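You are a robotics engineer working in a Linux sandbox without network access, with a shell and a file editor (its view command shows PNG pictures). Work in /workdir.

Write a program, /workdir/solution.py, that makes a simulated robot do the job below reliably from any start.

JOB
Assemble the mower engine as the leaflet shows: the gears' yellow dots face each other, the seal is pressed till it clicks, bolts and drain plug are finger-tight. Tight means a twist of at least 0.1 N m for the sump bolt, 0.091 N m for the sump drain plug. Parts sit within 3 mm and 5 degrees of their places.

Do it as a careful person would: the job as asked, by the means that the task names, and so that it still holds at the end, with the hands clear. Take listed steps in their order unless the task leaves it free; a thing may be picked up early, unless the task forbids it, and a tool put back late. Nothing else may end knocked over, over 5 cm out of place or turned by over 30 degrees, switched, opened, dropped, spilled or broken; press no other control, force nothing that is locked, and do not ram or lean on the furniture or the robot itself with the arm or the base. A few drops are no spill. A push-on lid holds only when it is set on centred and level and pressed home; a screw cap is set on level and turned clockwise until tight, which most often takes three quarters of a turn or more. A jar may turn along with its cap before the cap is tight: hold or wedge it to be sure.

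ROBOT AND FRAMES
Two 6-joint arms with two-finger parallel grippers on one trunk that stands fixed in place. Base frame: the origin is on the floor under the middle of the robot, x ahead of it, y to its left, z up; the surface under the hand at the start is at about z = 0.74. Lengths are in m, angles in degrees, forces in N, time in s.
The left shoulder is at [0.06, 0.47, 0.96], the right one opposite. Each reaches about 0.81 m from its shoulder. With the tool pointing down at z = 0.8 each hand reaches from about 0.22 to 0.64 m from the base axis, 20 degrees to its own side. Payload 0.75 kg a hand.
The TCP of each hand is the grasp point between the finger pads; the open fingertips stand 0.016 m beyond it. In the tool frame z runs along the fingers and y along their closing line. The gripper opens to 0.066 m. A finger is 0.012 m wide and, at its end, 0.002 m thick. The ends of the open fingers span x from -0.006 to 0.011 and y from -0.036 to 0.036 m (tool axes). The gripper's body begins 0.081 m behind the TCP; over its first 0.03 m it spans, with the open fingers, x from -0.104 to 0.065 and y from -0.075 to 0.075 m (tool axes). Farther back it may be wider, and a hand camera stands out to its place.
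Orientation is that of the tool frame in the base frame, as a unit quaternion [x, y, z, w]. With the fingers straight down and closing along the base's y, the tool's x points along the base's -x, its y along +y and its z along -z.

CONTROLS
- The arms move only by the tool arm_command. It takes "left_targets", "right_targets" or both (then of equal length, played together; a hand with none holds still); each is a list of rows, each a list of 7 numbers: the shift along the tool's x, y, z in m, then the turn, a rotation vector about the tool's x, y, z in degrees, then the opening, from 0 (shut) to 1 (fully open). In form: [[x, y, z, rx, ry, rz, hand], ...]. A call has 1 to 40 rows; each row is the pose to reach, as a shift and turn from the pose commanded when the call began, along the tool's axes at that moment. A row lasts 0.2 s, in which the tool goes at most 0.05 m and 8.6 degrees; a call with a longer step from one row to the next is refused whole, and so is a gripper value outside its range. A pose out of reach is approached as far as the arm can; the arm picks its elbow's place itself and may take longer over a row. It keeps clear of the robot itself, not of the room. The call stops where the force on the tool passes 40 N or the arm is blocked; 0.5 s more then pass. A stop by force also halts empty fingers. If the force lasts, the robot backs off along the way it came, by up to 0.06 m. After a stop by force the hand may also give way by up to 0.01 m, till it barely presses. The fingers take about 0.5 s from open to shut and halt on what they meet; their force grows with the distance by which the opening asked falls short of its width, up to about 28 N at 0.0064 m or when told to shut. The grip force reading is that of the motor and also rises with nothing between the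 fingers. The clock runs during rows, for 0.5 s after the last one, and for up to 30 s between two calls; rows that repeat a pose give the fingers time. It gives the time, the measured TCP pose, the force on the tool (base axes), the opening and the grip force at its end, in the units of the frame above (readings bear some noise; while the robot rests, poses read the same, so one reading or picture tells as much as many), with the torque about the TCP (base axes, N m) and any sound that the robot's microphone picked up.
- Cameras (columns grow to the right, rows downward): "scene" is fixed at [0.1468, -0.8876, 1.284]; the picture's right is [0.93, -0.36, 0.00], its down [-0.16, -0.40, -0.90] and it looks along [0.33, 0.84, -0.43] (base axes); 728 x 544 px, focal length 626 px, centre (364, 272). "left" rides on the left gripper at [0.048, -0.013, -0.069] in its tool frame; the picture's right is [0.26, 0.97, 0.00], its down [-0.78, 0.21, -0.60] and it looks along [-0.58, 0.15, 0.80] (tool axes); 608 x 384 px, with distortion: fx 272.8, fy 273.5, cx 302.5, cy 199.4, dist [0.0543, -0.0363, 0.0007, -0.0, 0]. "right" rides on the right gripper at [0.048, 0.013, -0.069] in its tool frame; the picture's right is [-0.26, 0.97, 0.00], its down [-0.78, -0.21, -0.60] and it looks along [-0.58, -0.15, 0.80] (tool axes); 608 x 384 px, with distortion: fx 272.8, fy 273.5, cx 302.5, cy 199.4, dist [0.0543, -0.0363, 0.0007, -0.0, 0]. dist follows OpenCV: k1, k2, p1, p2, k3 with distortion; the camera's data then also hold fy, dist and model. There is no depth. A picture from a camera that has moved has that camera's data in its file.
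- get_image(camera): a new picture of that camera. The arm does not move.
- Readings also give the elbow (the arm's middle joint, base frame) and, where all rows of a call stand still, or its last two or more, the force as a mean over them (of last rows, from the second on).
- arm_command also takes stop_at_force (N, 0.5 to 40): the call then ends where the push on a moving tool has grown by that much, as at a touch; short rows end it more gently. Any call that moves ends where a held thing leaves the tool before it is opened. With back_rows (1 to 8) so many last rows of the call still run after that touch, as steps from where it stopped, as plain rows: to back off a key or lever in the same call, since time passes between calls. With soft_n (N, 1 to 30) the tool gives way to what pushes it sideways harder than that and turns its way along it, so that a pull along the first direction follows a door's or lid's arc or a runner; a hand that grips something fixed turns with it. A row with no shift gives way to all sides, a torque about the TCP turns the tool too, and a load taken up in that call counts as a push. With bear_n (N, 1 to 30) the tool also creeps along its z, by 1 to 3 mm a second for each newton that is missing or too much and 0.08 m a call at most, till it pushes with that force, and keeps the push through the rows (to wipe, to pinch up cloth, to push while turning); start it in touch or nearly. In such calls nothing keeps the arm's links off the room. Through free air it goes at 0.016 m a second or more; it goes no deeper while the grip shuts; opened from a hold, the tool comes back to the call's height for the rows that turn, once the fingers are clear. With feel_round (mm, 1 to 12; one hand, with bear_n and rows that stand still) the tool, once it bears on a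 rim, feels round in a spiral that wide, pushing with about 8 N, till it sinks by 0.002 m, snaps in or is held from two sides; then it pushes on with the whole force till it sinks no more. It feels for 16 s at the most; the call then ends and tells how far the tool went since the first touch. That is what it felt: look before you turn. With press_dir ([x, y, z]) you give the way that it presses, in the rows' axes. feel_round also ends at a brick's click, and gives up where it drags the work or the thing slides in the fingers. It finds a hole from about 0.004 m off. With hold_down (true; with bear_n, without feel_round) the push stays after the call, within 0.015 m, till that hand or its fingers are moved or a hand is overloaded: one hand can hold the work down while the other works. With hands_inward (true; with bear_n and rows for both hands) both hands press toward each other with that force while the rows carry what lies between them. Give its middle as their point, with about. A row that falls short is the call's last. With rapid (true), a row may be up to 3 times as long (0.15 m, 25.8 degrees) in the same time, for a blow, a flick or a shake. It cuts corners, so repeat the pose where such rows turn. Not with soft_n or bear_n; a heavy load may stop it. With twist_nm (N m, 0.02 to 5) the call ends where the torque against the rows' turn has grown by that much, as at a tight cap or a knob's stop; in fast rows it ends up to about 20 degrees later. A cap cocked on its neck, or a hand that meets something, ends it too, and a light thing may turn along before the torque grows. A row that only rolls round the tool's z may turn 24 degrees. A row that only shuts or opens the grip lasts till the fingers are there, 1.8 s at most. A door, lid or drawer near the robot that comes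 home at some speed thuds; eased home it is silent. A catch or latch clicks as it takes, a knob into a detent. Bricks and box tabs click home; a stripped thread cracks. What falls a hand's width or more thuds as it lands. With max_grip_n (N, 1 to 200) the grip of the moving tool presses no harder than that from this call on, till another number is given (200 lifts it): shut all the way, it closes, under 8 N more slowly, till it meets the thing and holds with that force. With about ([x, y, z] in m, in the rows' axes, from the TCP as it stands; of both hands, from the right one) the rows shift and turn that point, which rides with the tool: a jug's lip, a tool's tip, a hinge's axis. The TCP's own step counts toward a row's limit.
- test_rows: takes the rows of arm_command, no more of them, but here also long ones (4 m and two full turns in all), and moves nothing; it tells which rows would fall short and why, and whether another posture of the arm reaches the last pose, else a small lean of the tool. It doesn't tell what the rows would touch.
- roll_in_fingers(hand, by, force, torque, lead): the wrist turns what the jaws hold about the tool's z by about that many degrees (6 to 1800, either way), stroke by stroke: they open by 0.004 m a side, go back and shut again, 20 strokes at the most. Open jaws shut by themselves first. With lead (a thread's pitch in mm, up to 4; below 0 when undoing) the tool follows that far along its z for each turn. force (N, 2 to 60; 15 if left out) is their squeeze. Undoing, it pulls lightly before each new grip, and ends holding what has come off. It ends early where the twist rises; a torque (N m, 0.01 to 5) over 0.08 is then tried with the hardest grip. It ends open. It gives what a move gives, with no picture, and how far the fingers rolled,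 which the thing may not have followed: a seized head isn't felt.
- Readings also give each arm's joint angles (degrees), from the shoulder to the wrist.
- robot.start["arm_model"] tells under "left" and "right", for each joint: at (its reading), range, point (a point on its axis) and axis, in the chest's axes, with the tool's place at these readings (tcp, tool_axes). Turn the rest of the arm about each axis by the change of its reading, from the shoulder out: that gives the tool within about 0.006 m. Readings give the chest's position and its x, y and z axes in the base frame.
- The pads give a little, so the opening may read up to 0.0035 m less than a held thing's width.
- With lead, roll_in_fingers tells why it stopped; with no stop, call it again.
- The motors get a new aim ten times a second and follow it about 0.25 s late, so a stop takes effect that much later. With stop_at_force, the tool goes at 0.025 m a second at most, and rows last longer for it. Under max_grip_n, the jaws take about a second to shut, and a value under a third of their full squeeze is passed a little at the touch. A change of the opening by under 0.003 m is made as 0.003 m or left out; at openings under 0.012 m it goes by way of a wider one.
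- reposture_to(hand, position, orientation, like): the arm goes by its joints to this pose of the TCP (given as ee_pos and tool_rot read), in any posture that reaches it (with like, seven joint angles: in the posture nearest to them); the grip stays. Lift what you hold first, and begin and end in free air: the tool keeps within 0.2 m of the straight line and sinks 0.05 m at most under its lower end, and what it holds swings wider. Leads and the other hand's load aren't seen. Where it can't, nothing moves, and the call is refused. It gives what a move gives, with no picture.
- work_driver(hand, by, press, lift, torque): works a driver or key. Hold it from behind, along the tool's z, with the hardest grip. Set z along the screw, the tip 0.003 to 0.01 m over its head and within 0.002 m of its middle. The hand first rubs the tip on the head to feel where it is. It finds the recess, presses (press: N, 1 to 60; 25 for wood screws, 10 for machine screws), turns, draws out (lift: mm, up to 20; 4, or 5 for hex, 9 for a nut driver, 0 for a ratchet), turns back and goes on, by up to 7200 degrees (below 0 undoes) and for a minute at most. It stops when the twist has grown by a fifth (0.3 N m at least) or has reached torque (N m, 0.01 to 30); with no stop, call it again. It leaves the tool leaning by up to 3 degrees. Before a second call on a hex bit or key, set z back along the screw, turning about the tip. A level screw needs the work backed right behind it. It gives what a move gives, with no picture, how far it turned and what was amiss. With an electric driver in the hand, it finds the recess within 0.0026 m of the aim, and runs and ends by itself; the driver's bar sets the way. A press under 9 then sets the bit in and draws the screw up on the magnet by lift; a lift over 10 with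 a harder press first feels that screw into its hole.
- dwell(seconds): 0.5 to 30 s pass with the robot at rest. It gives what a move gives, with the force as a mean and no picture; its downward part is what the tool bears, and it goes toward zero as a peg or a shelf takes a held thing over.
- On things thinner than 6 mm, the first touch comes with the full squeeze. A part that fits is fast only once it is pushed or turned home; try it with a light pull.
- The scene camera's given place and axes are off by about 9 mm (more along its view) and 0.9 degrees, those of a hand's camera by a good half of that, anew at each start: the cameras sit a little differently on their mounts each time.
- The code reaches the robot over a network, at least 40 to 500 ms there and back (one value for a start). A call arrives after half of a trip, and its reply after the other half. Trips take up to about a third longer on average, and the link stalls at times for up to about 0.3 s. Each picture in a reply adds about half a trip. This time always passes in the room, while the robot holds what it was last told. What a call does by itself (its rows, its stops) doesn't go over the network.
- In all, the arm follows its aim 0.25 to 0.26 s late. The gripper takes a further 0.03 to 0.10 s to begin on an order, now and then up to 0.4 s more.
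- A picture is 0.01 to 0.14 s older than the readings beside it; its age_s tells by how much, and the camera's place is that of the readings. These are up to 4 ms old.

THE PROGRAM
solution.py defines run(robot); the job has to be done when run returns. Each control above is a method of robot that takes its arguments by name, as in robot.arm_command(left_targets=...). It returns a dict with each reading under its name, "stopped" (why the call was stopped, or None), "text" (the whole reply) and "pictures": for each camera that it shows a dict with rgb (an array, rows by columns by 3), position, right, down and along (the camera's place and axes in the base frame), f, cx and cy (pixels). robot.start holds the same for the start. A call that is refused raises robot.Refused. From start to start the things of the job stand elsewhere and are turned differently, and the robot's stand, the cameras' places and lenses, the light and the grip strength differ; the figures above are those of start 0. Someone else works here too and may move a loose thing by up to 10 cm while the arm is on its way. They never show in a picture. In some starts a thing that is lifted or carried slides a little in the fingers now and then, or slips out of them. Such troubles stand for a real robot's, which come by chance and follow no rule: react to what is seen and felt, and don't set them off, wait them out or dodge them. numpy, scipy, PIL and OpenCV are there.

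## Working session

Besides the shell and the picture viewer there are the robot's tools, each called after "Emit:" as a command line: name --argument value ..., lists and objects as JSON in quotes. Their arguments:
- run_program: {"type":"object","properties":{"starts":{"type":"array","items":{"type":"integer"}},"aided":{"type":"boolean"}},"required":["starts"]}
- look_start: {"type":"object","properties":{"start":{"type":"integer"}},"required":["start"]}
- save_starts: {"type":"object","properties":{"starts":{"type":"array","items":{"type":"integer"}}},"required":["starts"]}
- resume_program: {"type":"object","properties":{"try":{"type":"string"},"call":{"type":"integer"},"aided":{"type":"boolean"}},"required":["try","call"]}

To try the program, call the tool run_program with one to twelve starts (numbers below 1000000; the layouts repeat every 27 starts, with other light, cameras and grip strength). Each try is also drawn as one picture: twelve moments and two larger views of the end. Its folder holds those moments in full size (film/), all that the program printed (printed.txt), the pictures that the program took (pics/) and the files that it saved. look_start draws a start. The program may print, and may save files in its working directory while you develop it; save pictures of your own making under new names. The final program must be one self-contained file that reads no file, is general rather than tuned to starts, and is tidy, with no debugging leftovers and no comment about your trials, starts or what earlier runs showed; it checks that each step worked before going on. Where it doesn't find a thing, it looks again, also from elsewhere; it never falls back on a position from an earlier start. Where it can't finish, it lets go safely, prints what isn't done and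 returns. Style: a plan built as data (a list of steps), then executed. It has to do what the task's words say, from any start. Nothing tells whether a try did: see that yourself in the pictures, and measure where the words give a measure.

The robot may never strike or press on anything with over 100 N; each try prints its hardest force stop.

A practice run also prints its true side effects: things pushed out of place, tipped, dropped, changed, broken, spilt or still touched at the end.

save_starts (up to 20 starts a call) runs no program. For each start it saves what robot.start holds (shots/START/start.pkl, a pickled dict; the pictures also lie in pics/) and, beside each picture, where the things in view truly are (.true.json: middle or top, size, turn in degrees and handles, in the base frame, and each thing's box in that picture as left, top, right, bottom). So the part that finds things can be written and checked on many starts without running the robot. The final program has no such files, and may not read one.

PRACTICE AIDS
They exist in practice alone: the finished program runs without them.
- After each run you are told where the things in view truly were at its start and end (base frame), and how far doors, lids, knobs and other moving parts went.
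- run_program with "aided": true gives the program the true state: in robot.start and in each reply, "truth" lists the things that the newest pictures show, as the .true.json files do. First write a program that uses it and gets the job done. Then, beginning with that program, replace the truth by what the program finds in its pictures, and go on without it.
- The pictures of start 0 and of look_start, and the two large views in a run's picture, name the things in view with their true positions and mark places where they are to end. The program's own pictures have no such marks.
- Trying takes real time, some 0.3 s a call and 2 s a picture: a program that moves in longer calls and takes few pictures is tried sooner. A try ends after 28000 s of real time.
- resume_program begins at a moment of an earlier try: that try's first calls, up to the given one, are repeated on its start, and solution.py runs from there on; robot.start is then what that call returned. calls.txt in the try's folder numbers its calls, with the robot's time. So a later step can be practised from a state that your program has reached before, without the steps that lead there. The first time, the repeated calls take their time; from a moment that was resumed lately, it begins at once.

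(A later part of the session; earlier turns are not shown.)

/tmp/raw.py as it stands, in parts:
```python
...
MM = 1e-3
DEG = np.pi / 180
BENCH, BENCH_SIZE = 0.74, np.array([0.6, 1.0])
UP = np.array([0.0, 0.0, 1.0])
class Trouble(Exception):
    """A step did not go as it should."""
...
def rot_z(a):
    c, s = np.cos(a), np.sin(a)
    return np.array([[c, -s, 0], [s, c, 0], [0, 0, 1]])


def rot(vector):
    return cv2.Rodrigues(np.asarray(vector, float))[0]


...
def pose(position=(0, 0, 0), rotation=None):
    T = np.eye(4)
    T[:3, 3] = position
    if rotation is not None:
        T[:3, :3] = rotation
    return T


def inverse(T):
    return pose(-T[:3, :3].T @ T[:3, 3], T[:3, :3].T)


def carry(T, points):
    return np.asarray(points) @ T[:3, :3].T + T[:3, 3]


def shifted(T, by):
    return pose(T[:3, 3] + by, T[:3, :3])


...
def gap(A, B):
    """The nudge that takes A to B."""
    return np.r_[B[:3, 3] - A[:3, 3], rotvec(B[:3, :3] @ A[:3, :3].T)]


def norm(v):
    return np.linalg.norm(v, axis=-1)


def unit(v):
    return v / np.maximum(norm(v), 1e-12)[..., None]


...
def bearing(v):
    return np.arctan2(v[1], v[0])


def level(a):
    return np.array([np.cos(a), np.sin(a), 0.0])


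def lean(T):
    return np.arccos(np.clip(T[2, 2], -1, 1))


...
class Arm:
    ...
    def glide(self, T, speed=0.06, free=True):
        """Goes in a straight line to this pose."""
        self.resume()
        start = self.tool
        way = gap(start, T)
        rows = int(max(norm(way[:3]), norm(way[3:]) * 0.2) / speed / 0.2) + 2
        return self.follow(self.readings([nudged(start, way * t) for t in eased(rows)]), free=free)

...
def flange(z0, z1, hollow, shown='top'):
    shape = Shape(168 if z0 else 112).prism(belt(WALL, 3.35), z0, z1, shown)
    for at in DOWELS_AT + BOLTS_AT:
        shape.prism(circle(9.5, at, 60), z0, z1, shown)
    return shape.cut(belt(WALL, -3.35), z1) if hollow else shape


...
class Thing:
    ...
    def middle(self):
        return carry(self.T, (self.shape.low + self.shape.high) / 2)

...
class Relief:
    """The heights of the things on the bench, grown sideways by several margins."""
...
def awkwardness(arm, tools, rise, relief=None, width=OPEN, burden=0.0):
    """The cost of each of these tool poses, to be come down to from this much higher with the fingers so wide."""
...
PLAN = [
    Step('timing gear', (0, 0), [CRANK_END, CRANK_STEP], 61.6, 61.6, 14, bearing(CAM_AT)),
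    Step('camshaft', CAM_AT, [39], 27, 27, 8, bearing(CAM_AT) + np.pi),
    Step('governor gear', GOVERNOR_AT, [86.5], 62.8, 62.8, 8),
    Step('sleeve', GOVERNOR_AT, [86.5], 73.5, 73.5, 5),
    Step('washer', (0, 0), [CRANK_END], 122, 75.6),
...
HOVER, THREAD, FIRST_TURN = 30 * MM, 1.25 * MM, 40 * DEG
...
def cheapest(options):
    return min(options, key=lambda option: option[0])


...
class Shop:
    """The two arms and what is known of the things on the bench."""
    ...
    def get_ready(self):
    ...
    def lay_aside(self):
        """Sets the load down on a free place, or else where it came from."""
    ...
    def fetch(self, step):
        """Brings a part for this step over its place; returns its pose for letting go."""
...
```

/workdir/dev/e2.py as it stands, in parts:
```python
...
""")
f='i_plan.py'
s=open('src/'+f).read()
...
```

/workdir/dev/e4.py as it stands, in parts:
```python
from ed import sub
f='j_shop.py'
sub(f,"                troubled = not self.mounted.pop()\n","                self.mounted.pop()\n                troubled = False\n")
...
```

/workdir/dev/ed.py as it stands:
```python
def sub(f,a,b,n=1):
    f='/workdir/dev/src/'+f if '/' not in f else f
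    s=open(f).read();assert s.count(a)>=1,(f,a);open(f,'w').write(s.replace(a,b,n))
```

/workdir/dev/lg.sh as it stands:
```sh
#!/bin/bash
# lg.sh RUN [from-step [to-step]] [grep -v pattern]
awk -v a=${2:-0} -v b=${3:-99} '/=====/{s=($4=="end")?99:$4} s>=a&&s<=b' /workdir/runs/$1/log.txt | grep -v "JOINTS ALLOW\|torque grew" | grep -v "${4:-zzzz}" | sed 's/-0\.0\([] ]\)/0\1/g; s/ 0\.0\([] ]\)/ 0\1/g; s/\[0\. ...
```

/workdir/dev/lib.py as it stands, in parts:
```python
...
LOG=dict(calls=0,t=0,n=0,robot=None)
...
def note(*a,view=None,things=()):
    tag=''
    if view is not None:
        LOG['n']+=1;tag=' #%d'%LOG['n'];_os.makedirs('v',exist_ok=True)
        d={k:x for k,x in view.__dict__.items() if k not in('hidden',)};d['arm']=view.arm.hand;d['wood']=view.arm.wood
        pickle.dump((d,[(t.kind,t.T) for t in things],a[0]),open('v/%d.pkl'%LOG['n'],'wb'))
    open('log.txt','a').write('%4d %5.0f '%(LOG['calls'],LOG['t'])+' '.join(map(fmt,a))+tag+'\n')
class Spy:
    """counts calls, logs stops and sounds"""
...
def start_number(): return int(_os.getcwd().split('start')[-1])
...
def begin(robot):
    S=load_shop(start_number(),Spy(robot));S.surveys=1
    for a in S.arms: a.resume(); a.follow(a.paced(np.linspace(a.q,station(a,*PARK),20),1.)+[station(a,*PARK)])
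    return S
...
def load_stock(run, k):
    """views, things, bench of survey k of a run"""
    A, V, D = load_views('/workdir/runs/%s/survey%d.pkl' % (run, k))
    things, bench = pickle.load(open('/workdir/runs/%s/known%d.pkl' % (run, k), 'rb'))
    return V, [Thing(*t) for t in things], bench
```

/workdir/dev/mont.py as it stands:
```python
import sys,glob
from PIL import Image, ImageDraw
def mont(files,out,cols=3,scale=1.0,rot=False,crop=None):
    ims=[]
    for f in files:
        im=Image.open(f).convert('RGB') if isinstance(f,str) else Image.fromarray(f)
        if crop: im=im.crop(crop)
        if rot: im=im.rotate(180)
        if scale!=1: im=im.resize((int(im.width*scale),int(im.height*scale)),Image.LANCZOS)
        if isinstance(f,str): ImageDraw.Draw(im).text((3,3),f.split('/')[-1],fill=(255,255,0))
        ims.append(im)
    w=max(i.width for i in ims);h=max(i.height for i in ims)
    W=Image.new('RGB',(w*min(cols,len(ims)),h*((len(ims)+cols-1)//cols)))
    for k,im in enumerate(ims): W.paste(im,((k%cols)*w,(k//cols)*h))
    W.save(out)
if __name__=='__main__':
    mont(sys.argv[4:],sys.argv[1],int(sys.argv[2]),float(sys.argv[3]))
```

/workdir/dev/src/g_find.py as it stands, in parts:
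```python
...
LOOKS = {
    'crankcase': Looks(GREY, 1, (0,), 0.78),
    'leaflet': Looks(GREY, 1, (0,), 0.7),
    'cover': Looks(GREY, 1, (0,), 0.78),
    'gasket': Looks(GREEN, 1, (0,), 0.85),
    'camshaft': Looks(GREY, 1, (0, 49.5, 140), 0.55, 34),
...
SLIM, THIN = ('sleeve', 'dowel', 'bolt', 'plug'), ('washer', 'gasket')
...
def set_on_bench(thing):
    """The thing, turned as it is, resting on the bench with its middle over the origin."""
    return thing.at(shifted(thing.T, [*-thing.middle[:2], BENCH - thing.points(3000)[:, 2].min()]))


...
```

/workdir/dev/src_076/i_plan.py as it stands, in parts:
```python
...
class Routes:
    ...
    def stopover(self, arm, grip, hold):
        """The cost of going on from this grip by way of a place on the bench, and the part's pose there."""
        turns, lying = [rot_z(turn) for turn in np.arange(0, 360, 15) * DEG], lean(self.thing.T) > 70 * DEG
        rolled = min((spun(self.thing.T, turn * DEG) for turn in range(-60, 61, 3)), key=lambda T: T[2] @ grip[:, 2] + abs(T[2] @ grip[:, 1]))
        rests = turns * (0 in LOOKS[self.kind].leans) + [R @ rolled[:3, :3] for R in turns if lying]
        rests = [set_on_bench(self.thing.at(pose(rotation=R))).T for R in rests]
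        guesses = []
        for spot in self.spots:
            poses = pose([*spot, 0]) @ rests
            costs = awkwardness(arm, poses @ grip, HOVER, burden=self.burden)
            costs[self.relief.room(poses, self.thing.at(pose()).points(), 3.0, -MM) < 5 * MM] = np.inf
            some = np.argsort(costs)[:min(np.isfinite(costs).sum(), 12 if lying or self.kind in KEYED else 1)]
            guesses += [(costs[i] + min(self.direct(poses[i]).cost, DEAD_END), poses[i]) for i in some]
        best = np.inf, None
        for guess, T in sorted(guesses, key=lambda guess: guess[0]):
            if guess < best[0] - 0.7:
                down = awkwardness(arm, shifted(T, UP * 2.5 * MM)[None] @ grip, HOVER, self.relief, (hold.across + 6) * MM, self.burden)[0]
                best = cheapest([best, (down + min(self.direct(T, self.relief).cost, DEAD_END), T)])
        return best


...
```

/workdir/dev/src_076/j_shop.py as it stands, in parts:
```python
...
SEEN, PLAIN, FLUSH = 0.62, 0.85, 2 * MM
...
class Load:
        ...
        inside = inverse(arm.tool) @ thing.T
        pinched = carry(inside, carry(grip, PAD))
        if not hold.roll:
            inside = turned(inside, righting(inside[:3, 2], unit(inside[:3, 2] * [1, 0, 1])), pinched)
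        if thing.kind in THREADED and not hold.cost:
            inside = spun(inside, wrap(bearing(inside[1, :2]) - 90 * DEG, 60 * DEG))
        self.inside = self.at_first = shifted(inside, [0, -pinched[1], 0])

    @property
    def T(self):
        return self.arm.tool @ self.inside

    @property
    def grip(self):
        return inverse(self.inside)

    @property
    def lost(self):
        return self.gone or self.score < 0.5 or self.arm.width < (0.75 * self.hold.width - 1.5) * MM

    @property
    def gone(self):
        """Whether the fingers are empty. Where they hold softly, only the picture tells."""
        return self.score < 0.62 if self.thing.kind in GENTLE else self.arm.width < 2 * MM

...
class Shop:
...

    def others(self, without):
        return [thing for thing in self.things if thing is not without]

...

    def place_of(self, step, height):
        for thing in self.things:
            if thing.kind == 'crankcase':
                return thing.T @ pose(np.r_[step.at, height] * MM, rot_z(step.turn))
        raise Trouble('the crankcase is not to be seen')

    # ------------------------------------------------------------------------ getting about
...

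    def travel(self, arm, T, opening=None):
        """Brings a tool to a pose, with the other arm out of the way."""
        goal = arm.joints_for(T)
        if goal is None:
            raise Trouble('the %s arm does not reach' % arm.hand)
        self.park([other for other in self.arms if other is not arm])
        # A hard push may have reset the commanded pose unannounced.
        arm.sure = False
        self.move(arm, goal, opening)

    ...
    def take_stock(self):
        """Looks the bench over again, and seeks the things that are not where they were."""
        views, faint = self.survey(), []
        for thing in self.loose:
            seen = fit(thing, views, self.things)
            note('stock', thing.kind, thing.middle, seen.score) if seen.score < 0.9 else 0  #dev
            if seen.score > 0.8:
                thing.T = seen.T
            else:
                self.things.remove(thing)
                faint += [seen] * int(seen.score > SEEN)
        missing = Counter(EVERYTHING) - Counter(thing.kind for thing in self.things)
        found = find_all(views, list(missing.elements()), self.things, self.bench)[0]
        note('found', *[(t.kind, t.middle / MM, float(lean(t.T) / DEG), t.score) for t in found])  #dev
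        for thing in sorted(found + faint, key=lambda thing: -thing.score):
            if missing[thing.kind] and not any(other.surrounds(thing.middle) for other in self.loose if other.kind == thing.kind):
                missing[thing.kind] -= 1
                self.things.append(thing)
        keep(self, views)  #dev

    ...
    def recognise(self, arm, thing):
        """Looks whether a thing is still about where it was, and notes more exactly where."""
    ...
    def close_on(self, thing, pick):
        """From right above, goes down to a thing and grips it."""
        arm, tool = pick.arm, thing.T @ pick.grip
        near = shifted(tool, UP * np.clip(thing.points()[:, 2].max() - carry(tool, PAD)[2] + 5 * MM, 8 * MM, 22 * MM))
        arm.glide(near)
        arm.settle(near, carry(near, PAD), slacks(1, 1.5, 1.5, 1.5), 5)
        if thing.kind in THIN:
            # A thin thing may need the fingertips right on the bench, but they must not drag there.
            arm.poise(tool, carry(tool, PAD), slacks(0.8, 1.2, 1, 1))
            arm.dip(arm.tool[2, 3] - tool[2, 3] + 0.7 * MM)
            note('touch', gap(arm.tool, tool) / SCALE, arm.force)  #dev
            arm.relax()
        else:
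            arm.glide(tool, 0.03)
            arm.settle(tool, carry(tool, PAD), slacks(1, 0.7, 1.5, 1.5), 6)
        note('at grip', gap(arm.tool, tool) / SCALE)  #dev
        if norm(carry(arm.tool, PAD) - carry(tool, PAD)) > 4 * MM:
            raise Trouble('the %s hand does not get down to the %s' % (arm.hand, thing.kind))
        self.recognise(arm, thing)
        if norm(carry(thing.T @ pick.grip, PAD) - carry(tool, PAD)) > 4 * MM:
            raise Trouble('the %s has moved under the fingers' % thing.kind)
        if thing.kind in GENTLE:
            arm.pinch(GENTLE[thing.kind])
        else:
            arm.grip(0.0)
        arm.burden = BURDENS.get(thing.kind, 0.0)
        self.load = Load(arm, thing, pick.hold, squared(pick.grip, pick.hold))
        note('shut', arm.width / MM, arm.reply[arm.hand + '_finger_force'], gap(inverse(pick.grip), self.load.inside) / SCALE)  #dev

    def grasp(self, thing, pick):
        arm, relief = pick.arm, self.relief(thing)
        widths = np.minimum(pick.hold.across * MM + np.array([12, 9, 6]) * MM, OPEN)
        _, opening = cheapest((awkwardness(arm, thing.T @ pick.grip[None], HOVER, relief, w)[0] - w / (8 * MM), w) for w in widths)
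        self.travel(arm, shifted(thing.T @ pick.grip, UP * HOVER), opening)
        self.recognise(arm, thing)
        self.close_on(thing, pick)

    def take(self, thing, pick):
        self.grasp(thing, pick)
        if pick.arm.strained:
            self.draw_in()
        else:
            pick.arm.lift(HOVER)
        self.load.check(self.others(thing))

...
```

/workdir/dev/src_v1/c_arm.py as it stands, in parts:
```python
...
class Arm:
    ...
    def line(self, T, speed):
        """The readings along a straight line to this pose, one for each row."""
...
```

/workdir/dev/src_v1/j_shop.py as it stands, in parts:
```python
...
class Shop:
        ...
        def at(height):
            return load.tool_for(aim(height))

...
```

```bash
cd /workdir/dev; sed -n 1,60p src/h_room.py; grep -n "def lift" -A8 src/c_arm.py;  grep -n "def glide" -A16 src/c_arm.py; grep -n "washer stand\|TROUBLE\|pick dowel\|pick washer\|rake\|STOPPED" ../runs/076_start700034/log.txt | cut -c1-180 | head -20; python - <<'EOF'
from lib import *
for k in (1,2):
    V,T,b=load_stock('076_start700034',k)
    print(k,[(t.kind,np.round(t.middle/MM),round(lean(t.T)/DEG),round(t.score,2)) for t in T if norm(t.middle[:2]-[.44,-.42])<.09])
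EOF
```

```text
# ---------------------------------------------------------------------------- room for the hand

def section(x0, x1, y0, y1, z, step, filled=False):
    """Points round a rectangle across the tool, or all over it; in millimetres."""
    xs, ys = (np.linspace(a, b, int((b - a) / step) + 2) for a, b in ((x0, x1), (y0, y1)))
    return [(x, y, z) for x in xs for y in ys if filled or x in (x0, x1) or y in (y0, y1)]


FINGER_DEPTHS, FINGER_SIDES = (-15.5, 45, 81), ((-1.5, -23, -27), (9.5, 21, 21), (0, 5.5, 8), (2.3, 28, 28))
FINGER_SKIN = np.vstack([section(*(np.interp(-z, FINGER_DEPTHS, side) for side in FINGER_SIDES), z, 3 + (15.5 - z) / 8)
                         for z in (15.5, 12.5, 9, 5, 0, -6, -13, -21, -30, -40, -51, -63, -75)]) * MM
BODY_SKIN = np.vstack([*(section(*sides, filled=True) for sides in (
    (-20, 20, -78, 78, -76.5, 10), (-38, 32, -78, 78, -92, 14), (40, 58, -28, 28, -76.5, 10),
    (67, 67, -28, 28, -88, 10), (-106, -60, -28, 28, -97, 14), (-122, -122, -28, 28, -126, 14))),
    *(section(-48, 48, -48, 48, z, 24) for z in (-140, -170, -200, -230))]) * MM
# The robot's own body reaches to this x, up to this height.
TRUNK, TRUNK_TOP = 0.168, 0.97


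def hand_points(width):
    """Points on the hand at this opening, in the tool's frame."""
    finger = FINGER_SKIN + [0, width / 2, 0]
    return np.vstack([finger, finger * [1, -1, 1], BODY_SKIN])


class Relief:
    """The heights of the things on the bench, grown sideways by several margins."""

    CORNER, SIZE, MARGINS = np.array([0.1, -0.8]), (900, 1600), np.array([0, 1, 2, 3, 5, 8, 12])

    def __init__(self, things):
        heights = np.zeros(self.SIZE, np.float32)
        heights[:round((TRUNK - self.CORNER[0]) / MM) - 6] = TRUNK_TOP
        for thing in things:
            points = carry(thing.T, thing.shape.cloud)
            np.maximum.at(heights, self.cells(points), points[:, 2].astype(np.float32))
        heights = cv2.morphologyEx(heights, cv2.MORPH_CLOSE, np.ones((3, 3)))
        self.maps = np.dstack([cv2.dilate(heights, cv2.getStructuringElement(cv2.MORPH_ELLIPSE, (2 * m + 1,) * 2))
                               for m in self.MARGINS])

    def cells(self, points):
        return tuple(np.clip((points[..., k] - self.CORNER[k]) / MM + 0.5, 0, self.SIZE[k] - 1).astype(int) for k in (0, 1))

    def room(self, poses, points, upright, floor):
        """For each pose of these points, how near they come to a thing; room above one counts upright times."""
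        placed = (points @ np.swapaxes(poses[..., :3, :3], -1, -2) + poses[..., None, :3, 3]).astype(np.float32)
        over = np.maximum(placed[..., 2:] - self.maps[self.cells(placed)], 0)
        room = np.hypot(self.MARGINS.astype(np.float32) * MM, upright * over).min((-1, -2))
        return np.where(placed[..., 2].min(-1) > BENCH + floor, np.minimum(room, 12 * MM), 0)

    def free_spots(self, bench, radius):
        """Places in the middle of the bench that are open for this radius, the most open first."""
        free = np.zeros(self.SIZE, np.uint8)
        cv2.fillConvexPoly(free, cv2.convexHull(np.int32(self.cells(bench)[::-1]).T.copy()), 1)
        places = np.array(list(itertools.product(np.arange(0.26, 0.62 + radius, 0.01), np.arange(-0.4 - 2 * radius, 0.4 + 2 * radius, 0.01))))
        room = cv2.distanceTransform(free * (self.maps[..., 0] == 0), cv2.DIST_L2, 5)[self.cells(places)] * MM
        spots = []
        for i in np.argsort(-room)[:(room > radius).sum()]:
157:    def lift(self, rise):
158-        self.resume()
159-        self.follow(self.paced(self.ladder(self.q)[:int(rise / (15 * MM) + 1.8)], 0.25))
160-
161-    def readings(self, poses):
162-        path = [self.joints_for(T) for T in poses]
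163-        if any(q is None for q in path):
164-            raise Trouble('the %s arm does not reach' % self.hand)
165-        return path
167:    def glide(self, T, speed=0.06, free=True):
168-        """Goes in a straight line to this pose."""
169-        self.resume()
170-        start = self.tool
171-        way = gap(start, T)
172-        rows = int(max(norm(way[:3]), norm(way[3:]) * 0.2) / speed / 0.2) + 2
173-        return self.follow(self.readings([nudged(start, way * t) for t in eased(rows)]), free=free)
174-
175-    def settle(self, T, point, slack, patience):
176-        """Trims the pose till it is within slack of T, as seen at a point, by the joints that do it best.
177-
178-        The rows of slack weigh a nudge. As the joints come to rest by chance, the slack grows with the tries.
179-        """
180-        in_tool, extra = carry(inverse(T), point), np.zeros(6)
181-        for attempt in range(4 * patience):
182-            here = self.tool @ pose(in_tool)
183-            miss = slack @ gap(here, T @ pose(in_tool))
65: 206   356 pick washer right 0.69 H(-0.5,0,0) 10.00
128: 316   510 pick dowel right 4.18 H(9.5,0,0) 0.00
137: 338   545 pick dowel left 1.17 H(9.5,0,0) 0.00
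166: 396   627 pick dowel right 1.82 H(9.5,0,0) 1.27
465:1212  2246 TROUBLE the plug is not where it was
470:1288  2422 TROUBLE the plug is not where it was
475:1364  2599 TROUBLE the plug is not where it was
480:1440  2776 TROUBLE the plug is not where it was
487:1523  2961 TROUBLE the plug is not where it was
494:1606  3146 TROUBLE the plug is not where it was
501:1692  3326 TROUBLE the plug is not where it was
508:1784  3510 TROUBLE the plug is not where it was
1 [('governor gear', array([ 360., -384.,  750.]), 0, np.float64(1.03)), ('washer stand', array([ 441., -395.,  746.]), 0, np.float64(1.14)), ('dowel', array([ 444., -397.,  754.]), 1, np.float64(1.01))]
2 [('washer stand', array([ 441., -395.,  746.]), 0, np.float64(1.14))]
```

```bash
cd /workdir/dev; export OMP_NUM_THREADS=1; python - <<'EOF'
from ed import sub
sub('j_shop.py', """    def travel(self, arm, T, opening=None):
""", """    def draw_out(self):
        \"\"\"Slides the load out from under the cylinder, if it would catch there when lifted.\"\"\"
        load, arm = self.load, self.load.arm
        engine, points = Relief([self.crankcase]), load.thing.at(load.inside).points()

        def room(tools):
            return engine.room(pose(UP * 20 * MM) @ tools, points, 3.0, 0.0)

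        if load.thing.points()[:, 2].min() > BENCH + 6 * MM or room(arm.tool) > 0:
            return
        ways, relief = np.array([level(turn * DEG) * far * MM for turn in range(0, 360, 15) for far in range(5, 70, 5)]), self.relief(load.thing)
        half, whole = (np.array([shifted(arm.tool, way * t + UP * 1.5 * MM) for way in ways]) for t in (0.5, 1))
        costs = sum(awkwardness(arm, tools, HOVER, relief, arm.width) for tools in (half, whole)) + norm(ways) / (5 * MM)
        cost, tool = cheapest(zip(np.where(room(whole) > 4 * MM, costs, np.inf), whole))
        note('draw out', cost, gap(arm.tool, tool)[:3] / MM)  #dev
        if np.isfinite(cost):
            arm.glide(tool, 0.03, free=False)

    def travel(self, arm, T, opening=None):
""")
sub('j_shop.py', """        self.grasp(thing, pick)
        if pick.arm.strained:
""", """        self.grasp(thing, pick)
        self.draw_out()
        if pick.arm.strained:
""")
sub('j_shop.py', """    def place_of(self, step, height):
        for thing in self.things:
            if thing.kind == 'crankcase':
                return thing.T @ pose(np.r_[step.at, height] * MM, rot_z(step.turn))
        raise Trouble('the crankcase is not to be seen')
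""", """    def place_of(self, step, height):
        return self.crankcase.T @ pose(np.r_[step.at, height] * MM, rot_z(step.turn))
""")
sub('j_shop.py', """    def others(self, without):
""", """    @property
    def crankcase(self):
        for thing in self.things:
            if thing.kind == 'crankcase':
                return thing
        raise Trouble('the crankcase is not to be seen')

    def others(self, without):
""")
sub('j_shop.py', """                faint += [seen] * int(seen.score > SEEN)
""", """                # On the bench it may be half hidden; on the engine, an empty hole would look as much like it.
                faint += [seen] * int(seen.score > SEEN and seen.middle[2] < BENCH + 50 * MM)
""")
EOF
sed -n 110,175p lib.py | cut -c1-200; cat sol.sh; cat build_dev.py | head -40
```

```text
def drive(robot,state=None,steps=range(17)):
    """dev driver: from a saved state (resume), the saved survey of this start, or a new survey"""
    import traceback
    n=start_number();fails=0
    if state: S=load_state('/workdir/runs/%s.pkl'%state,Spy(robot))
    elif _os.path.exists('/workdir/data/k%d.pkl'%n):
        S=load_shop(n,Spy(robot));S.surveys=1
        for a in S.arms: a.resume(); a.follow(a.paced(np.linspace(a.q,station(a,*PARK),20),1.)+[station(a,*PARK)])
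    else:
        S=Shop(Spy(robot));S.get_ready();note('ready',len(S.things),*[(t.kind,t.score) for t in S.things if t.score<.85])
    for i in steps:
        note('=====',i,PLAN[i].kind,'real %d cpu %d'%(time.time()-T0,time.process_time()));save_state(S,'s%d.pkl'%i)
        try: S.carry_out(len(S.mounted),PLAN[i]);true_note(S,i)
        except Exception as e:
            note('FAIL',e if isinstance(e,Trouble) else traceback.format_exc()[-700:]);print('failed',i,PLAN[i].kind,e);fails+=1
            if fails>2 or i==9 or isinstance(e,SystemError): return S
            try: S.free_hands()
            except Trouble: return S
    note('===== end');save_state(S,'s%d.pkl'%(i+1));S.park(S.arms);return S
def trace(a):
    open('trace.txt','a').write(' '.join('%.5f'%x for x in np.r_[LOG['calls'],a.side,a.q,a.aim,a.force,a.reply[a.hand+'_wrist_torque'],a.burden])+'\n')
def begin(robot):
    S=load_shop(start_number(),Spy(robot));S.surveys=1
    for a in S.arms: a.resume(); a.follow(a.paced(np.linspace(a.q,station(a,*PARK),20),1.)+[station(a,*PARK)])
    return S
def room_test(robot):
    import traceback
    S=begin(robot);note('===== 0 room');LOG["cap"]=480
    try: S.make_room();S.free_hands()
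    except Exception as e: note('FAIL',traceback.format_exc()[-700:]);return
    note('===== end',*[(t.kind,t.middle/MM,S.easiest(t).cost) for t in S.loose if t.kind not in BROAD and S.easiest(t).cost>6]);S.park(S.arms)
def fix_test(robot):
    import traceback
    S=begin(robot);LOG['cap']=420;n=start_number()%27
    try:
        note('===== 0 room')
        if n==20: S.dislodge(max([t for t in S.loose if t.kind=='dowel'],key=lambda t:S.easiest(t).cost))
        elif n==0: S.make_room()
        S.free_hands();note('left',*[(t.kind,t.middle/MM,S.easiest(t).cost) for t in S.loose if t.kind not in BROAD and (t.kind=='dowel' or S.easiest(t).cost>6)])
    except Exception as e: note('FAIL',traceback.format_exc()[-700:]);S.free_hands()
    try: note('===== 1 seal');S.mount(PLAN[15]);note('on',view=S.busy.look(),things=S.mounted[-1:])
    except Exception as e: note('FAIL',traceback.format_exc()[-700:])
def load_stock(run, k):
    """views, things, bench of survey k of a run"""
    A, V, D = load_views('/workdir/runs/%s/survey%d.pkl' % (run, k))
    things, bench = pickle.load(open('/workdir/runs/%s/known%d.pkl' % (run, k), 'rb'))
    return V, [Thing(*t) for t in things], bench
#!/bin/bash
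# sol.sh 'python body of run'
cat > /workdir/solution.py <<X
import sys; sys.path.insert(0,'/workdir/dev')
import os; os.environ['OMP_NUM_THREADS']=os.environ['OPENBLAS_NUM_THREADS']='1'
from lib import *
def run(robot):
    $1
X
"""one file with the logging left in"""
import glob
text=''.join(open(f).read() for f in sorted(glob.glob('/workdir/dev/src/*.py')))
lib=open('/workdir/dev/lib.py').read().split('\n')
lib=[l for l in lib[1:] if not l.startswith(('for _f','    exec(compile','sys.path','from mont'))]
open('/workdir/solution.py','w').write("import os; os.environ['OMP_NUM_THREADS']=os.environ['OPENBLAS_NUM_THREADS']='1'\n"+text+'\n'+'\n'.join(lib)+"\ndef run(robot):\n    LOG['cap']=2600;drive(robot)\n")
```

```bash
cd /workdir; for r in 164540 365273; do echo == $r; W=170 dev/lg.sh 076_start$r 8 8 'haul\|bear \|stroke' | head -48; done
```

```text
== 164540
725 ===== 8 gasket real 1297 cpu 144
725 pick gasket left 5.67 H(-1.5,0,0) 19.99
729 recognise gasket [0.1 -0.8 0.1 0 0 -0.1] 1.03 #79
735 touch [-0.2 0.3 1.3 -0.2 -0.1 -0.1] [-0.2 0.3 1.6]
736 at grip [-0.2 -0.2 1.4 -0.3 0 -0.2]
737 recognise gasket [0.1 0.1 0.3 0 0 -0.1] 0.95 #80
739 shut 18.30 1.00 [1.5 0 -1.5 0 0.3 0]
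741 slid? 0.42 0.63 [0 -0.1 4.9 2.2 -3.5 -2.1]
741 measure gasket [0 -0.1 4.9 2.2 -3.5 -2.1] 0.63 18.00 #81
744 measure gasket [-0.3 0 -0.2 -0.2 0.1 0.2] 0.02 17.70 #82
744 TROUBLE the gasket is not in the fingers
745 measure gasket [-0.6 0 -0.3 -0.3 0.5 0.5] 0.04 17.70 #83
745 stand right 0.50 0.00
749 gauge gasket [1.0 0 -1.4 -0.5 0.3 -0.4] -0.59 0.07 #84
749 stand right 1.79 0.00
752 gauge gasket [0.5 -1.2 -0.8 -0.1 0.3 -0.1] -0.63 0.06 #85
752 stand right 1.94 0.00
755 gauge gasket [0.1 0.5 -1.7 -0.9 -0.2 -0.3] -0.03 0.06 #86
755 TROUBLE the gasket does not show in its place
828 stock gasket [0.5 -0.1 0.8] 0.02
828 found (gasket [466.2 197.9 754.5] 0.36 1.00)
828 pick gasket left 9.91 H(-1.5,0,0) 19.69
831 recognise gasket [0.1 -0.6 0.4 0 0 -0.3] 1.05 #87
839 touch [1.5 0 1.9 -0.1 -0.3 0.3] [-3.1 0.5 1.3]
840 at grip [1.4 -0.8 2.0 -0.2 -0.2 0.1]
841 recognise gasket [0.3 0.2 0.3 0 0 0] 0.93 #88
843 shut 18.30 2.00 [4.2 0 -1.5 0.2 0.5 -0.5]
845 measure gasket [-1.0 -0.3 -0.9 -0.3 0.3 0] 0.86 18.30 #89
848 measure gasket [-0.1 0 0 -0.1 0 0.1] 0.84 18.30 #90
850 measure gasket [0.1 -0.1 0.2 0.1 0 -0.1] 0.84 18.30 #91
863 over mouth [0.3 -0.3 -1.9 0.1 -0.2 -0.2]
864 dipped -4.19 [0.6 -1.1 0.3 -0.4 -0.7 -0.2] [-6.4 8.0 -0.5]
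867 stand right 0.59 0.00
871 gauge gasket [-0.8 -0.5 0.2 -0.5 -0.1 0.1] 1.18 0.98 #92
== 365273
726 ===== 8 gasket real 1520 cpu 152
726 hemmed in (seal [597.2 2.8 744.3] inf) (bolt [623.2 69.1 746.8] inf)
726 rake with 15.13 now inf right 14.66 H(40.3,0,0)
729 recognise bolt [-0.4 -0.1 0 -1.3 1.3 0.4] 1.27 #88
732 at grip [0 -0.6 -0.2 -0.2 0.2 -0.1]
733 recognise bolt [0.1 -0.1 0 0.4 -0.4 0.1] 1.21 #89
734 shut 11.90 32.90 [1.2 0 0.2 10.4 0 6.0]
736 measure bolt [-0.5 0.2 0.9 0.1 -1.4 0.2] 1.29 11.90 #90
739 measure bolt [0 0.1 -0.1 -0.3 0.5 0] 1.13 11.90 #91
744 behind [0 0 -0.9 0 -0.1 0] [1.3 1.6 -0.7] #92
746 raked [-0.6 -2.3 -0.7 -0.3 0.1 0.1] [7.4 6.6 -2.6] #93
748 measure bolt [0 0 0.2 -0.2 -0.3 0] 1.09 11.90 #94
764 sought [597.2 -47.2 744.3] (seal [599.2 -45.5 744.0] 0.00 0.98) #95
767 measure bolt [-0.1 -0.2 0.1 -0.2 -0.3 0] 1.12 11.90 #96
769 down [-0.7 -0.5 0.6 -0.1 0 0.1]
772 hemmed in (bolt [623.2 69.1 746.8] inf)
772 rake with 33.62 now inf right 36.16 H(40.3,0,0)
775 recognise seal [-1.5 -0.9 0.2 0 0.0 0] 0.92 #97
777 at grip [-0.4 0 0.1 0 -0.3 0.1]
778 recognise seal [-0.4 -0.3 -0.3 0 0.0 0] 0.93 #98
782 shut 31.90 0.90 [2.7 0 -0.5 0.2 0.3 0.2]
784 measure seal [-0.4 0.1 -1.2 0.5 -0.1 0.1] 0.94 31.90 #99
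787 measure seal [0.5 0.1 -0.8 0.1 0.7 0.1] 0.93 31.90 #100
789 down [-0.7 0.3 1.0 0.1 0 0.3]
793 recognise seal [0.7 1.1 0.4 0 0.0 0] 0.98 #101
793 hemmed in (bolt [623.2 69.1 746.8] inf)
793 rake with 33.62 now inf right 34.17 H(40.3,0,0)
796 recognise bolt [-0.6 -0.3 0.1 -2.5 -1.4 0.2] 1.16 #102
800 at grip [-0.7 -0.1 0 0 -0.2 0.1]
801 recognise bolt [-0.3 0.1 0 -4.0 -2.4 -1.2] 1.10 #103
802 shut 11.90 32.80 [1.7 0.2 0.5 0 -0.1 0]
804 measure bolt [-0.8 -0.1 0 -0.3 -0.4 0] 1.03 11.90 #104
807 measure bolt [0 0 0.2 0.1 -0.4 0] 1.15 11.90 #105
809 down [1.1 0.5 -0.6 0.1 -0.1 0.2]
813 recognise bolt [-0.2 -1.1 0.1 0 -3.2 -1.7] 1.22 #106
813 rake with 33.62 now inf left 31.02 H(40.3,0,0)
817 recognise bolt [0.4 0.5 0 0 -1.8 0.4] 1.23 #107
819 at grip [-0.3 -0.7 0.3 -0.2 0 0.1]
820 recognise bolt [0.1 -0.1 0 0.0 0 0.0] 1.28 #108
821 shut 11.90 33.00 [0.5 0 -0.3 0 0.1 0]
823 measure bolt [0.6 0.5 0.6 -0.1 -0.2 0.3] 1.26 11.90 #109
826 measure bolt [0.7 0.2 -0.7 -0.3 1.1 0.1] 0.97 11.90 #110
838 behind [0.2 -0.5 -1.3 -0.2 0.4 -0.9] [8.0 -3.8 1.2] #111
840 raked [-0.5 -1.2 -1.6 0.1 0.1 -0.1] [-9.2 5.8 0.9] #112
842 measure bolt [0 0 0.0 0.1 0.3 0.1] 1.07 11.90 #113
856 sought [617.8 48.8 746.8] (bolt [623.5 56.5 746.7] 81.46 0.84) (bolt [618.5 59.1 746.8] 81.26 0.62) #114
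856 rake with inf now inf
860 measure bolt [0 0.1 -0.1 0.2 0.3 0.2] 1.20 11.90 #115
```

```bash
cd /workdir/dev; cat >> lib.py <<'EOF'
def out_test(robot):
    import traceback
    n=start_number()
    if _os.path.exists('/workdir/data/k%d.pkl'%n): S=begin(robot)
    else: S=Shop(Spy(robot));S.get_ready();note('ready',len(S.things),*[(t.kind,t.score,float(lean(t.T)/DEG)) for t in S.things if t.score<.9])
    LOG['cap']=LOG['calls']+110;note('===== 0 test')
    try:
        if n%27==8:
            bolt=min([t for t in S.loose if t.kind=='bolt'],key=lambda t:norm(t.middle-carry(S.crankcase.T,np.array([.17,.04,0]))))
            S.mounted+=[t for t in S.loose if t.kind=='bolt' and t is not bolt]
            S.things.append(Thing('cover',S.place_of(PLAN[9],PLAN[9].seat)));S.mounted.append(S.things[-1])
            S.fetch(PLAN[10])
        else: S.fetch(PLAN[14])
        note('fetched');S.lay_aside()
    except Exception as e: note('FAIL',traceback.format_exc()[-700:])
    note('===== end')
EOF
./sol.sh "out_test(robot)"
```

```text
(no output)
```

Emit:
run_program --starts '[8,124532,700034]'

```text
start 8: the program ran to its end; ended at 100 s after 64 calls; force stops 0; side effects: none; picture: runs/077_start8/film.png
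truly, at the start (base frame, m): timing gear middle [0.502, -0.3, 0.747], turned -29.0 degrees; camshaft middle [0.606, 0.061, 0.778], turned 91.0 degrees; governor gear middle [0.325, 0.194, 0.749], turned 80.0 degrees; governor sleeve middle [0.432, -0.123, 0.749], turned 92.0 degrees; thrust washer middle [0.355, -0.007, 0.741], turned -42.0 degrees; ball bearing middle [0.446, -0.048, 0.746], turned 5.0 degrees; dowel pin middle [0.362, -0.124, 0.75], turned 36.0 degrees; dowel pin middle [0.317, 0.076, 0.75], turned 60.0 degrees; sump gasket middle [0.425, 0.47, 0.755], turned -94.0 degrees; sump cover middle [0.67, 0.49, 0.76], turned 131.0 degrees; drive pulley middle [0.327, -0.307, 0.751], turned -166.0 degrees; oil seal middle [0.353, 0.026, 0.745], turned -2.0 degrees; sump drain plug middle [0.354, -0.178, 0.75], turned 174.0 degrees; sump bolt middle [0.426, 0.038, 0.747], turned -27.0 degrees; sump bolt middle [0.615, 0.225, 0.747], turned 92.0 degrees; sump bolt middle [0.308, -0.151, 0.747], turned 95.0 degrees
truly, at the end (base frame, m): timing gear middle [0.502, -0.3, 0.747], turned -29.0 degrees; camshaft middle [0.606, 0.061, 0.778], turned 91.0 degrees; governor gear middle [0.325, 0.194, 0.749], turned 80.0 degrees; governor sleeve middle [0.432, -0.123, 0.749], turned 92.0 degrees; thrust washer middle [0.355, -0.007, 0.741], turned -42.0 degrees; ball bearing middle [0.446, -0.048, 0.746], turned 5.0 degrees; dowel pin middle [0.362, -0.124, 0.75], turned 36.0 degrees; dowel pin middle [0.317, 0.076, 0.75], turned 60.0 degrees; sump gasket middle [0.425, 0.47, 0.755], turned -94.0 degrees; sump cover middle [0.67, 0.49, 0.76], turned 131.0 degrees; drive pulley middle [0.327, -0.307, 0.751], turned -166.0 degrees; oil seal middle [0.353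, 0.026, 0.745], turned -2.0 degrees; sump drain plug middle [0.354, -0.178, 0.75], turned 174.0 degrees; sump bolt middle [0.324, 0.363, 0.746], turned -116.0 degrees; sump bolt middle [0.308, -0.151, 0.747], turned 95.0 degrees; gasket rest middle [0.426, 0.466, 0.747], turned -94.0 degrees

start 124532: the program ran to its end; ended at 248 s after 135 calls; force stops 0; side effects: none; picture: runs/077_start124532/film.png
truly, at the start (base frame, m): timing gear middle [0.502, -0.3, 0.747], turned -29.0 degrees; camshaft middle [0.606, 0.061, 0.778], turned 91.0 degrees; governor gear middle [0.325, 0.194, 0.749], turned 80.0 degrees; governor sleeve middle [0.432, -0.123, 0.749], turned 92.0 degrees; thrust washer middle [0.355, -0.007, 0.741], turned -42.0 degrees; ball bearing middle [0.446, -0.048, 0.746], turned 5.0 degrees; dowel pin middle [0.362, -0.124, 0.75], turned 36.0 degrees; dowel pin middle [0.317, 0.076, 0.75], turned 60.0 degrees; sump gasket middle [0.425, 0.47, 0.755], turned -94.0 degrees; sump cover middle [0.67, 0.49, 0.76], turned 131.0 degrees; drive pulley middle [0.327, -0.307, 0.751], turned -166.0 degrees; oil seal middle [0.353, 0.026, 0.745], turned -2.0 degrees; sump drain plug middle [0.354, -0.178, 0.75], turned 174.0 degrees; sump bolt middle [0.426, 0.038, 0.747], turned -27.0 degrees; sump bolt middle [0.308, -0.151, 0.747], turned 95.0 degrees; sump bolt middle [0.611, -0.019, 0.747], turned -39.0 degrees
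truly, at the end (base frame, m): timing gear middle [0.502, -0.3, 0.747], turned -29.0 degrees; camshaft middle [0.606, 0.061, 0.778], turned 91.0 degrees; governor gear middle [0.325, 0.194, 0.749], turned 80.0 degrees; governor sleeve middle [0.432, -0.123, 0.749], turned 92.0 degrees; thrust washer middle [0.355, -0.007, 0.741], turned -42.0 degrees; ball bearing middle [0.446, -0.048, 0.746], turned 5.0 degrees; dowel pin middle [0.362, -0.124, 0.75], turned 36.0 degrees; dowel pin middle [0.317, 0.076, 0.75], turned 60.0 degrees; sump gasket middle [0.425, 0.47, 0.755], turned -94.0 degrees; sump cover middle [0.67, 0.49, 0.76], turned 131.0 degrees; drive pulley middle [0.327, -0.307, 0.751], turned -166.0 degrees; oil seal middle [0.353, 0.026, 0.745], turned -2.0 degrees; sump drain plug middle [0.354, -0.178, 0.75], turned 174.0 degrees; sump bolt middle [0.426, 0.038, 0.747], turned -27.0 degrees; sump bolt middle [0.324, 0.364, 0.746], turned 90.0 degrees; sump bolt middle [0.308, -0.151, 0.747], turned 95.0 degrees

start 700034: the program ran to its end; ended at 224 s after 109 calls; force stops 0; side effects: none; picture: runs/077_start700034/film.png
truly, at the start (base frame, m): timing gear middle [0.601, -0.142, 0.747], turned 157.0 degrees; camshaft middle [0.554, -0.473, 0.778], turned -76.0 degrees; governor gear middle [0.366, -0.385, 0.749], turned 124.0 degrees; governor sleeve middle [0.312, -0.197, 0.749], turned 48.0 degrees; thrust washer middle [0.36, -0.204, 0.741], turned -53.0 degrees; ball bearing middle [0.326, -0.278, 0.746], turned -65.0 degrees; dowel pin middle [0.531, -0.162, 0.75], turned -13.0 degrees; dowel pin middle [0.451, -0.398, 0.754], turned 94.0 degrees; sump gasket middle [0.414, 0.235, 0.755], turned -125.0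 degrees; sump cover middle [0.679, 0.283, 0.76], turned 149.0 degrees; drive pulley middle [0.453, -0.512, 0.751], turned -22.0 degrees; oil seal middle [0.674, -0.373, 0.744], turned 150.0 degrees; sump drain plug middle [0.654, -0.406, 0.75], turned 56.0 degrees; sump bolt middle [0.345, -0.137, 0.746], turned 154.0 degrees; sump bolt middle [0.316, 0.055, 0.747], turned -68.0 degrees; sump bolt middle [0.442, -0.22, 0.747], turned -92.0 degrees
truly, at the end (base frame, m): timing gear middle [0.601, -0.142, 0.747], turned 157.0 degrees; camshaft middle [0.554, -0.473, 0.778], turned -76.0 degrees; governor gear middle [0.366, -0.385, 0.749], turned 124.0 degrees; governor sleeve middle [0.312, -0.197, 0.749], turned 48.0 degrees; thrust washer middle [0.36, -0.204, 0.741], turned -53.0 degrees; ball bearing middle [0.326, -0.278, 0.746], turned -65.0 degrees; dowel pin middle [0.531, -0.162, 0.75], turned -13.0 degrees; dowel pin middle [0.451, -0.398, 0.754], turned 94.0 degrees; sump gasket middle [0.414, 0.235, 0.755], turned -125.0 degrees; sump cover middle [0.679, 0.283, 0.76], turned 149.0 degrees; drive pulley middle [0.453, -0.512, 0.751], turned -22.0 degrees; oil seal middle [0.674, -0.373, 0.744], turned 150.0 degrees; sump drain plug middle [0.304, -0.049, 0.75], turned 87.0 degrees; sump bolt middle [0.345, -0.137, 0.746], turned 154.0 degrees; sump bolt middle [0.316, 0.055, 0.747], turned -68.0 degrees; sump bolt middle [0.442, -0.22, 0.747], turned -92.0 degrees
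```

```bash
cd /workdir; for r in 8 124532 700034; do echo == $r; cut -c1-150 runs/077_start$r/log.txt | head -30; done
```

```text
== 8
   4     9 ===== 0 test
   4     9 pick bolt left 15.14 H(1,0,18) 12.07
   7    16 recognise bolt [0.1 0.1 0.1 -0.2 5.8 -1.1] 1.13 #1
  20    29 at grip [0.4 -0.1 -1.8 0.2 1.0 0.0]
  21    29 recognise bolt [0.2 -0.1 0.0 -0.0 1.2 -0.4] 0.96 #2
  22    31 shut 5.40 33.30 [-0.4 -2.8 1.9 -2.2 0.2 18.0]
  22    31 draw out 8.17 [6.5 24.1 1.5]
  25    35 slid? 0.73 1.32 [2.1 0.2 -0.9 -0.2 -3.0 0.0]
  25    35 measure bolt [2.1 0.2 -0.9 -0.2 -3.0 0.0] 1.32 5.40 #3
  27    38 slid? 0.73 1.30 [2.1 0.2 -1.0 -0.2 -3.0 0.0]
  27    38 measure bolt [2.1 0.2 -1.0 -0.2 -3.0 0.0] 1.30 5.40 #4
  30    45 measure bolt [0.0 0.2 -0.2 0.0 -0.1 0.0] 1.06 5.40 #5
  33    49 down [0.2 1.0 0.4 -0.1 -0.1 0.3]
  37    53 recognise bolt [-0.1 0.7 0.0 -2.2 -0.1 -0.6] 1.11 #6
  37    53 pick bolt left 6.09 H(40.3,0,0) 41.16
  40    63 recognise bolt [-0.0 -0.5 0.0 6.2 -0.0 -1.5] 1.14 #7
  47    70 at grip [0.3 -0.7 0.2 -0.6 0.4 -0.6]
  48    70 recognise bolt [-0.1 0.3 -0.0 3.4 0.0 -0.6] 1.15 #8
  49    72 shut 11.90 33.00 [1.2 0.0 0.0 0.0 -0.1 0.0]
  51    74 slid? 0.93 1.38 [1.8 -1.4 0.5 2.2 1.3 0.1]
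  51    74 measure bolt [1.8 -1.4 0.5 2.2 1.3 0.1] 1.38 11.90 #9
  53    76 slid? 0.98 1.41 [1.8 -1.4 0.9 2.5 1.5 0.2]
  53    76 measure bolt [1.8 -1.4 0.8 2.5 1.5 0.2] 1.41 11.90 #10
  56    85 measure bolt [-0.1 0.1 -0.1 0.2 -0.3 0.3] 1.14 11.90 #11
  56    85 fetched
  59    92 measure bolt [0.1 0.0 0.1 0.3 0.2 0.3] 1.27 11.90 #12
  61    95 down [-0.6 0.6 0.8 0.3 -0.0 -0.1]
  64   100 ===== end
== 124532
  76   139 ready 22 (leaflet 0.00 0.00) (governor gear 0.87 0.00) (bolt 0.89 82.30) (bolt 0.89 81.51)
  76   139 ===== 0 test
  76   139 pick bolt left 15.66 H(1,0,18) 15.64
  79   173 recognise bolt [-0.4 -0.1 0.1 -0.1 1.7 -0.1] 1.12 #1
  93   185 at grip [-0.3 0.5 -2.9 0.3 1.4 -0.2]
  94   185 recognise bolt [0.4 0.1 0.1 0.7 -18.8 1.4] 0.99 #2
  95   187 shut 5.50 32.20 [-1.2 -2.8 1.9 15.1 -2.8 19.6]
  95   187 draw out 7.21 [13.0 7.5 1.5]
  98   190 measure bolt [0.7 -0.0 -0.2 -0.0 1.8 -0.0] 1.15 5.50 #3
 101   197 measure bolt [0.1 0.0 -0.6 -0.1 -0.9 -0.0] 1.05 5.50 #4
 103   200 down [-0.2 0.3 -0.6 0.1 0.1 0.2]
 107   204 recognise bolt [-0.0 -0.5 0.1 3.2 0.1 0.7] 1.10 #5
 107   204 pick bolt left 6.36 H(40.3,0,0) 41.74
 110   213 recognise bolt [-0.0 -0.8 0.1 -0.3 -0.0 -0.2] 1.19 #6
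 117   220 at grip [-0.6 0.6 -0.3 -0.7 0.2 -0.7]
 118   220 recognise bolt [-0.2 0.2 0.0 -2.8 -0.1 0.5] 1.27 #7
 119   221 shut 11.80 31.50 [-0.9 -0.0 0.2 7.7 -0.3 9.2]
 121   223 measure bolt [2.2 0.2 -0.5 -0.1 2.5 -0.1] 1.32 11.80 #8
 123   225 measure bolt [2.2 0.2 -0.4 -0.1 2.8 -0.1] 1.32 11.80 #9
 126   232 measure bolt [-0.3 0.0 0.0 -0.1 -0.7 0.0] 1.01 11.80 #10
 126   232 fetched
 129   239 measure bolt [-0.2 -0.0 -0.0 0.4 -0.5 0.4] 1.14 11.80 #11
 132   243 down [0.3 0.8 -0.3 0.2 -0.1 -0.2]
 135   248 ===== end
== 700034
  76   144 ready 22 (plug 0.85 104.85)
  76   144 ===== 0 test
  76   144 pick plug right 16.60 H(11.2,0,0) 7.69
  79   180 recognise plug [-0.3 -0.0 -0.1 -0.1 -0.1 0.0] 1.09 #1
  90   191 at grip [0.7 -0.1 1.5 0.0 0.4 0.0]
  91   191 recognise plug [0.2 -0.1 -0.0 0.3 0.4 -0.3] 1.00 #2
  92   192 shut 16.90 30.70 [0.4 0.0 -1.0 23.6 -0.2 -4.1]
  94   194 slid? 0.62 0.90 [1.6 0.0 -0.1 0.1 -1.5 -0.0]
  94   194 measure plug [1.6 0.0 -0.1 0.1 -1.5 -0.0] 0.90 16.90 #3
  96   196 slid? 0.74 0.91 [1.7 0.1 -0.4 0.2 -1.9 0.0]
  96   196 measure plug [1.4 -0.0 0.4 0.4 -0.9 -0.0] 0.90 16.90 #4
  99   205 measure plug [0.2 0.0 0.3 0.0 -2.1 0.0] 0.91 16.90 #5
 101   208 down [0.3 -0.1 0.6 0.3 -0.0 -0.2]
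 105   213 recognise plug [-0.9 -0.6 -0.0 -0.2 -5.1 0.5] 0.99 #6
 105   213 pick plug right 11.42 H(11.2,0,0) 54.90
 109   224 recognise plug [-0.6 -3.5 -0.4 -1.1 -23.1 -8.0] 0.96 #7
 109   224 FAIL rc/j_shop.py", line 398, in take
    self.grasp(thing, pick)
    ~~~~~~~~~~^^^^^^^^^^^^^
  File "/workdir/dev/src/j_shop.py", line 395, in grasp
    self.close_on(thing, pick)
    ~~~~~~~~~~~~~^^^^^^^^^^^^^
  File "/workdir/dev/src/j_shop.py", line 364, in close_on
    arm.glide(near)
    ~~~~~~~~~^^^^^^
  File "/workdir/dev/src/c_arm.py", line 173, in glide
    return self.follow(self.readings([nudged(start, way * t) for t in eased(rows)]), free=free)
                       ~~~~~~~~~~~~~^^^^^^^^^^^^^^^^^^^^^^^^^^^^^^^^^^^^^^^^^^^^^^^
  File "/workdir/dev/src/c_arm.py", line 164, in readings
    raise Trouble('the %s arm does not reach' % self.hand)
```

```bash
cd /workdir/dev; export OMP_NUM_THREADS=1; python - <<'EOF'
from ed import sub
sub('j_shop.py', """        self.recognise(arm, thing)
        self.close_on(thing, pick)
""", """        planned = thing.T
        self.recognise(arm, thing)
        if thing.kind in SLIM and lean(thing.T) > 45 * DEG:
            # However it has rolled about its axis, the fingers will roll it into line.
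            pick = pick._replace(grip=pose(rotation=rot_z(bearing((inverse(thing.T) @ planned)[:, 0]))) @ pick.grip)
        self.close_on(thing, pick)
""")
sub('i_plan.py', """        rests = [set_on_bench(self.thing.at(pose(rotation=R))).T for R in rests]
""", """        if lying and self.kind == 'plug':
            # Half way up, it rests on its tip and its flange.
            raised = rot(unit(np.cross(rolled[:3, 2], UP)) * (lean(rolled) - LOOKS['plug'].leans[-1] * DEG))
            rests += [R @ raised @ rolled[:3, :3] for R in turns]
        rests = [set_on_bench(self.thing.at(pose(rotation=R))).T for R in rests]
""")
EOF
grep -n "def joints_for" -A22 src/c_arm.py; grep -n "does not reach" ../runs/076_*/log.txt -B3 | cut -c1-170
```

```text
71:    def joints_for(self, T):
72-        """The readings at which the tool truly has this pose; None out of reach."""
73-        q = self.rough_joints(T)
74-        if self.chain.leeway(q) < -5 * DEG:
75-            return None
76-        for _ in range(3):
77-            q = q + np.linalg.solve(self.chain.jacobian(q + self.errors[:6]), gap(self.tool_pose(q), T))
78-        return q if self.chain.leeway(q) > 0 and norm(gap(self.tool_pose(q), T)) < 1e-4 else None
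79-
80-    def rough_joints(self, T):
81-        moved = T.copy()
82-        moved[..., :3, 3] -= self.errors[15:18] + T[..., :3, 2] * self.tips[2, 3]
83-        return self.chain.backward(moved) - self.errors[:6]
84-
85-    def sag(self, q):
86-        """The joints give twice as much to a load as to the weight that their motors know of."""
87-        return -self.GIVE * self.chain.weight(q, 2 * self.burden)
88-
89-    def rows_between(self, a, b):
90-        way = gap(self.chain.forward(a), self.chain.forward(b))
91-        rolls_only = np.abs(a - b)[:5].max() < 1e-9
92-        return max(norm(way[:3]) / 0.042, norm(way[3:]) / ((18 if rolls_only else 7.5) * DEG), np.abs(a - b).max() / (18 * DEG), 1e-6)
93-
../runs/076_start215586/log.txt-55- 253   481 bear 5 [-0.1 -3.0 5.8 -0.5 0.1 0.2] [-6.6 -9.6 -1.1]
../runs/076_start215586/log.txt-56- 254   483 bear 8 [-2.9 -3.0 -2.5 -1.2 0.3 0.4] [-3.6 -3.6 -2.8]
../runs/076_start215586/log.txt-57- 255   483 measure camshaft [-3.9 -0.2 1.3 -0.4 -3.8 -2.0] 1.22 13.40 #21
../runs/076_start215586/log.txt:58: 256   485 TROUBLE the right arm does not reach
--
../runs/076_start365273/log.txt-44- 162   322 bear 8 [-5.3 -1.8 -4.9 -0.6 1.6 -0.1] [-5.8 -8.3 -2.5]
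../runs/076_start365273/log.txt-45- 163   322 slid? 0.68 1.36 [6.2 -0.1 1.8 0.7 6.0 -1.7]
../runs/076_start365273/log.txt-46- 163   322 measure camshaft [6.2 -0.1 1.8 0.7 6.0 -1.7] 1.36 13.30 #17
../runs/076_start365273/log.txt:47: 163   322 TROUBLE the right arm does not reach
```

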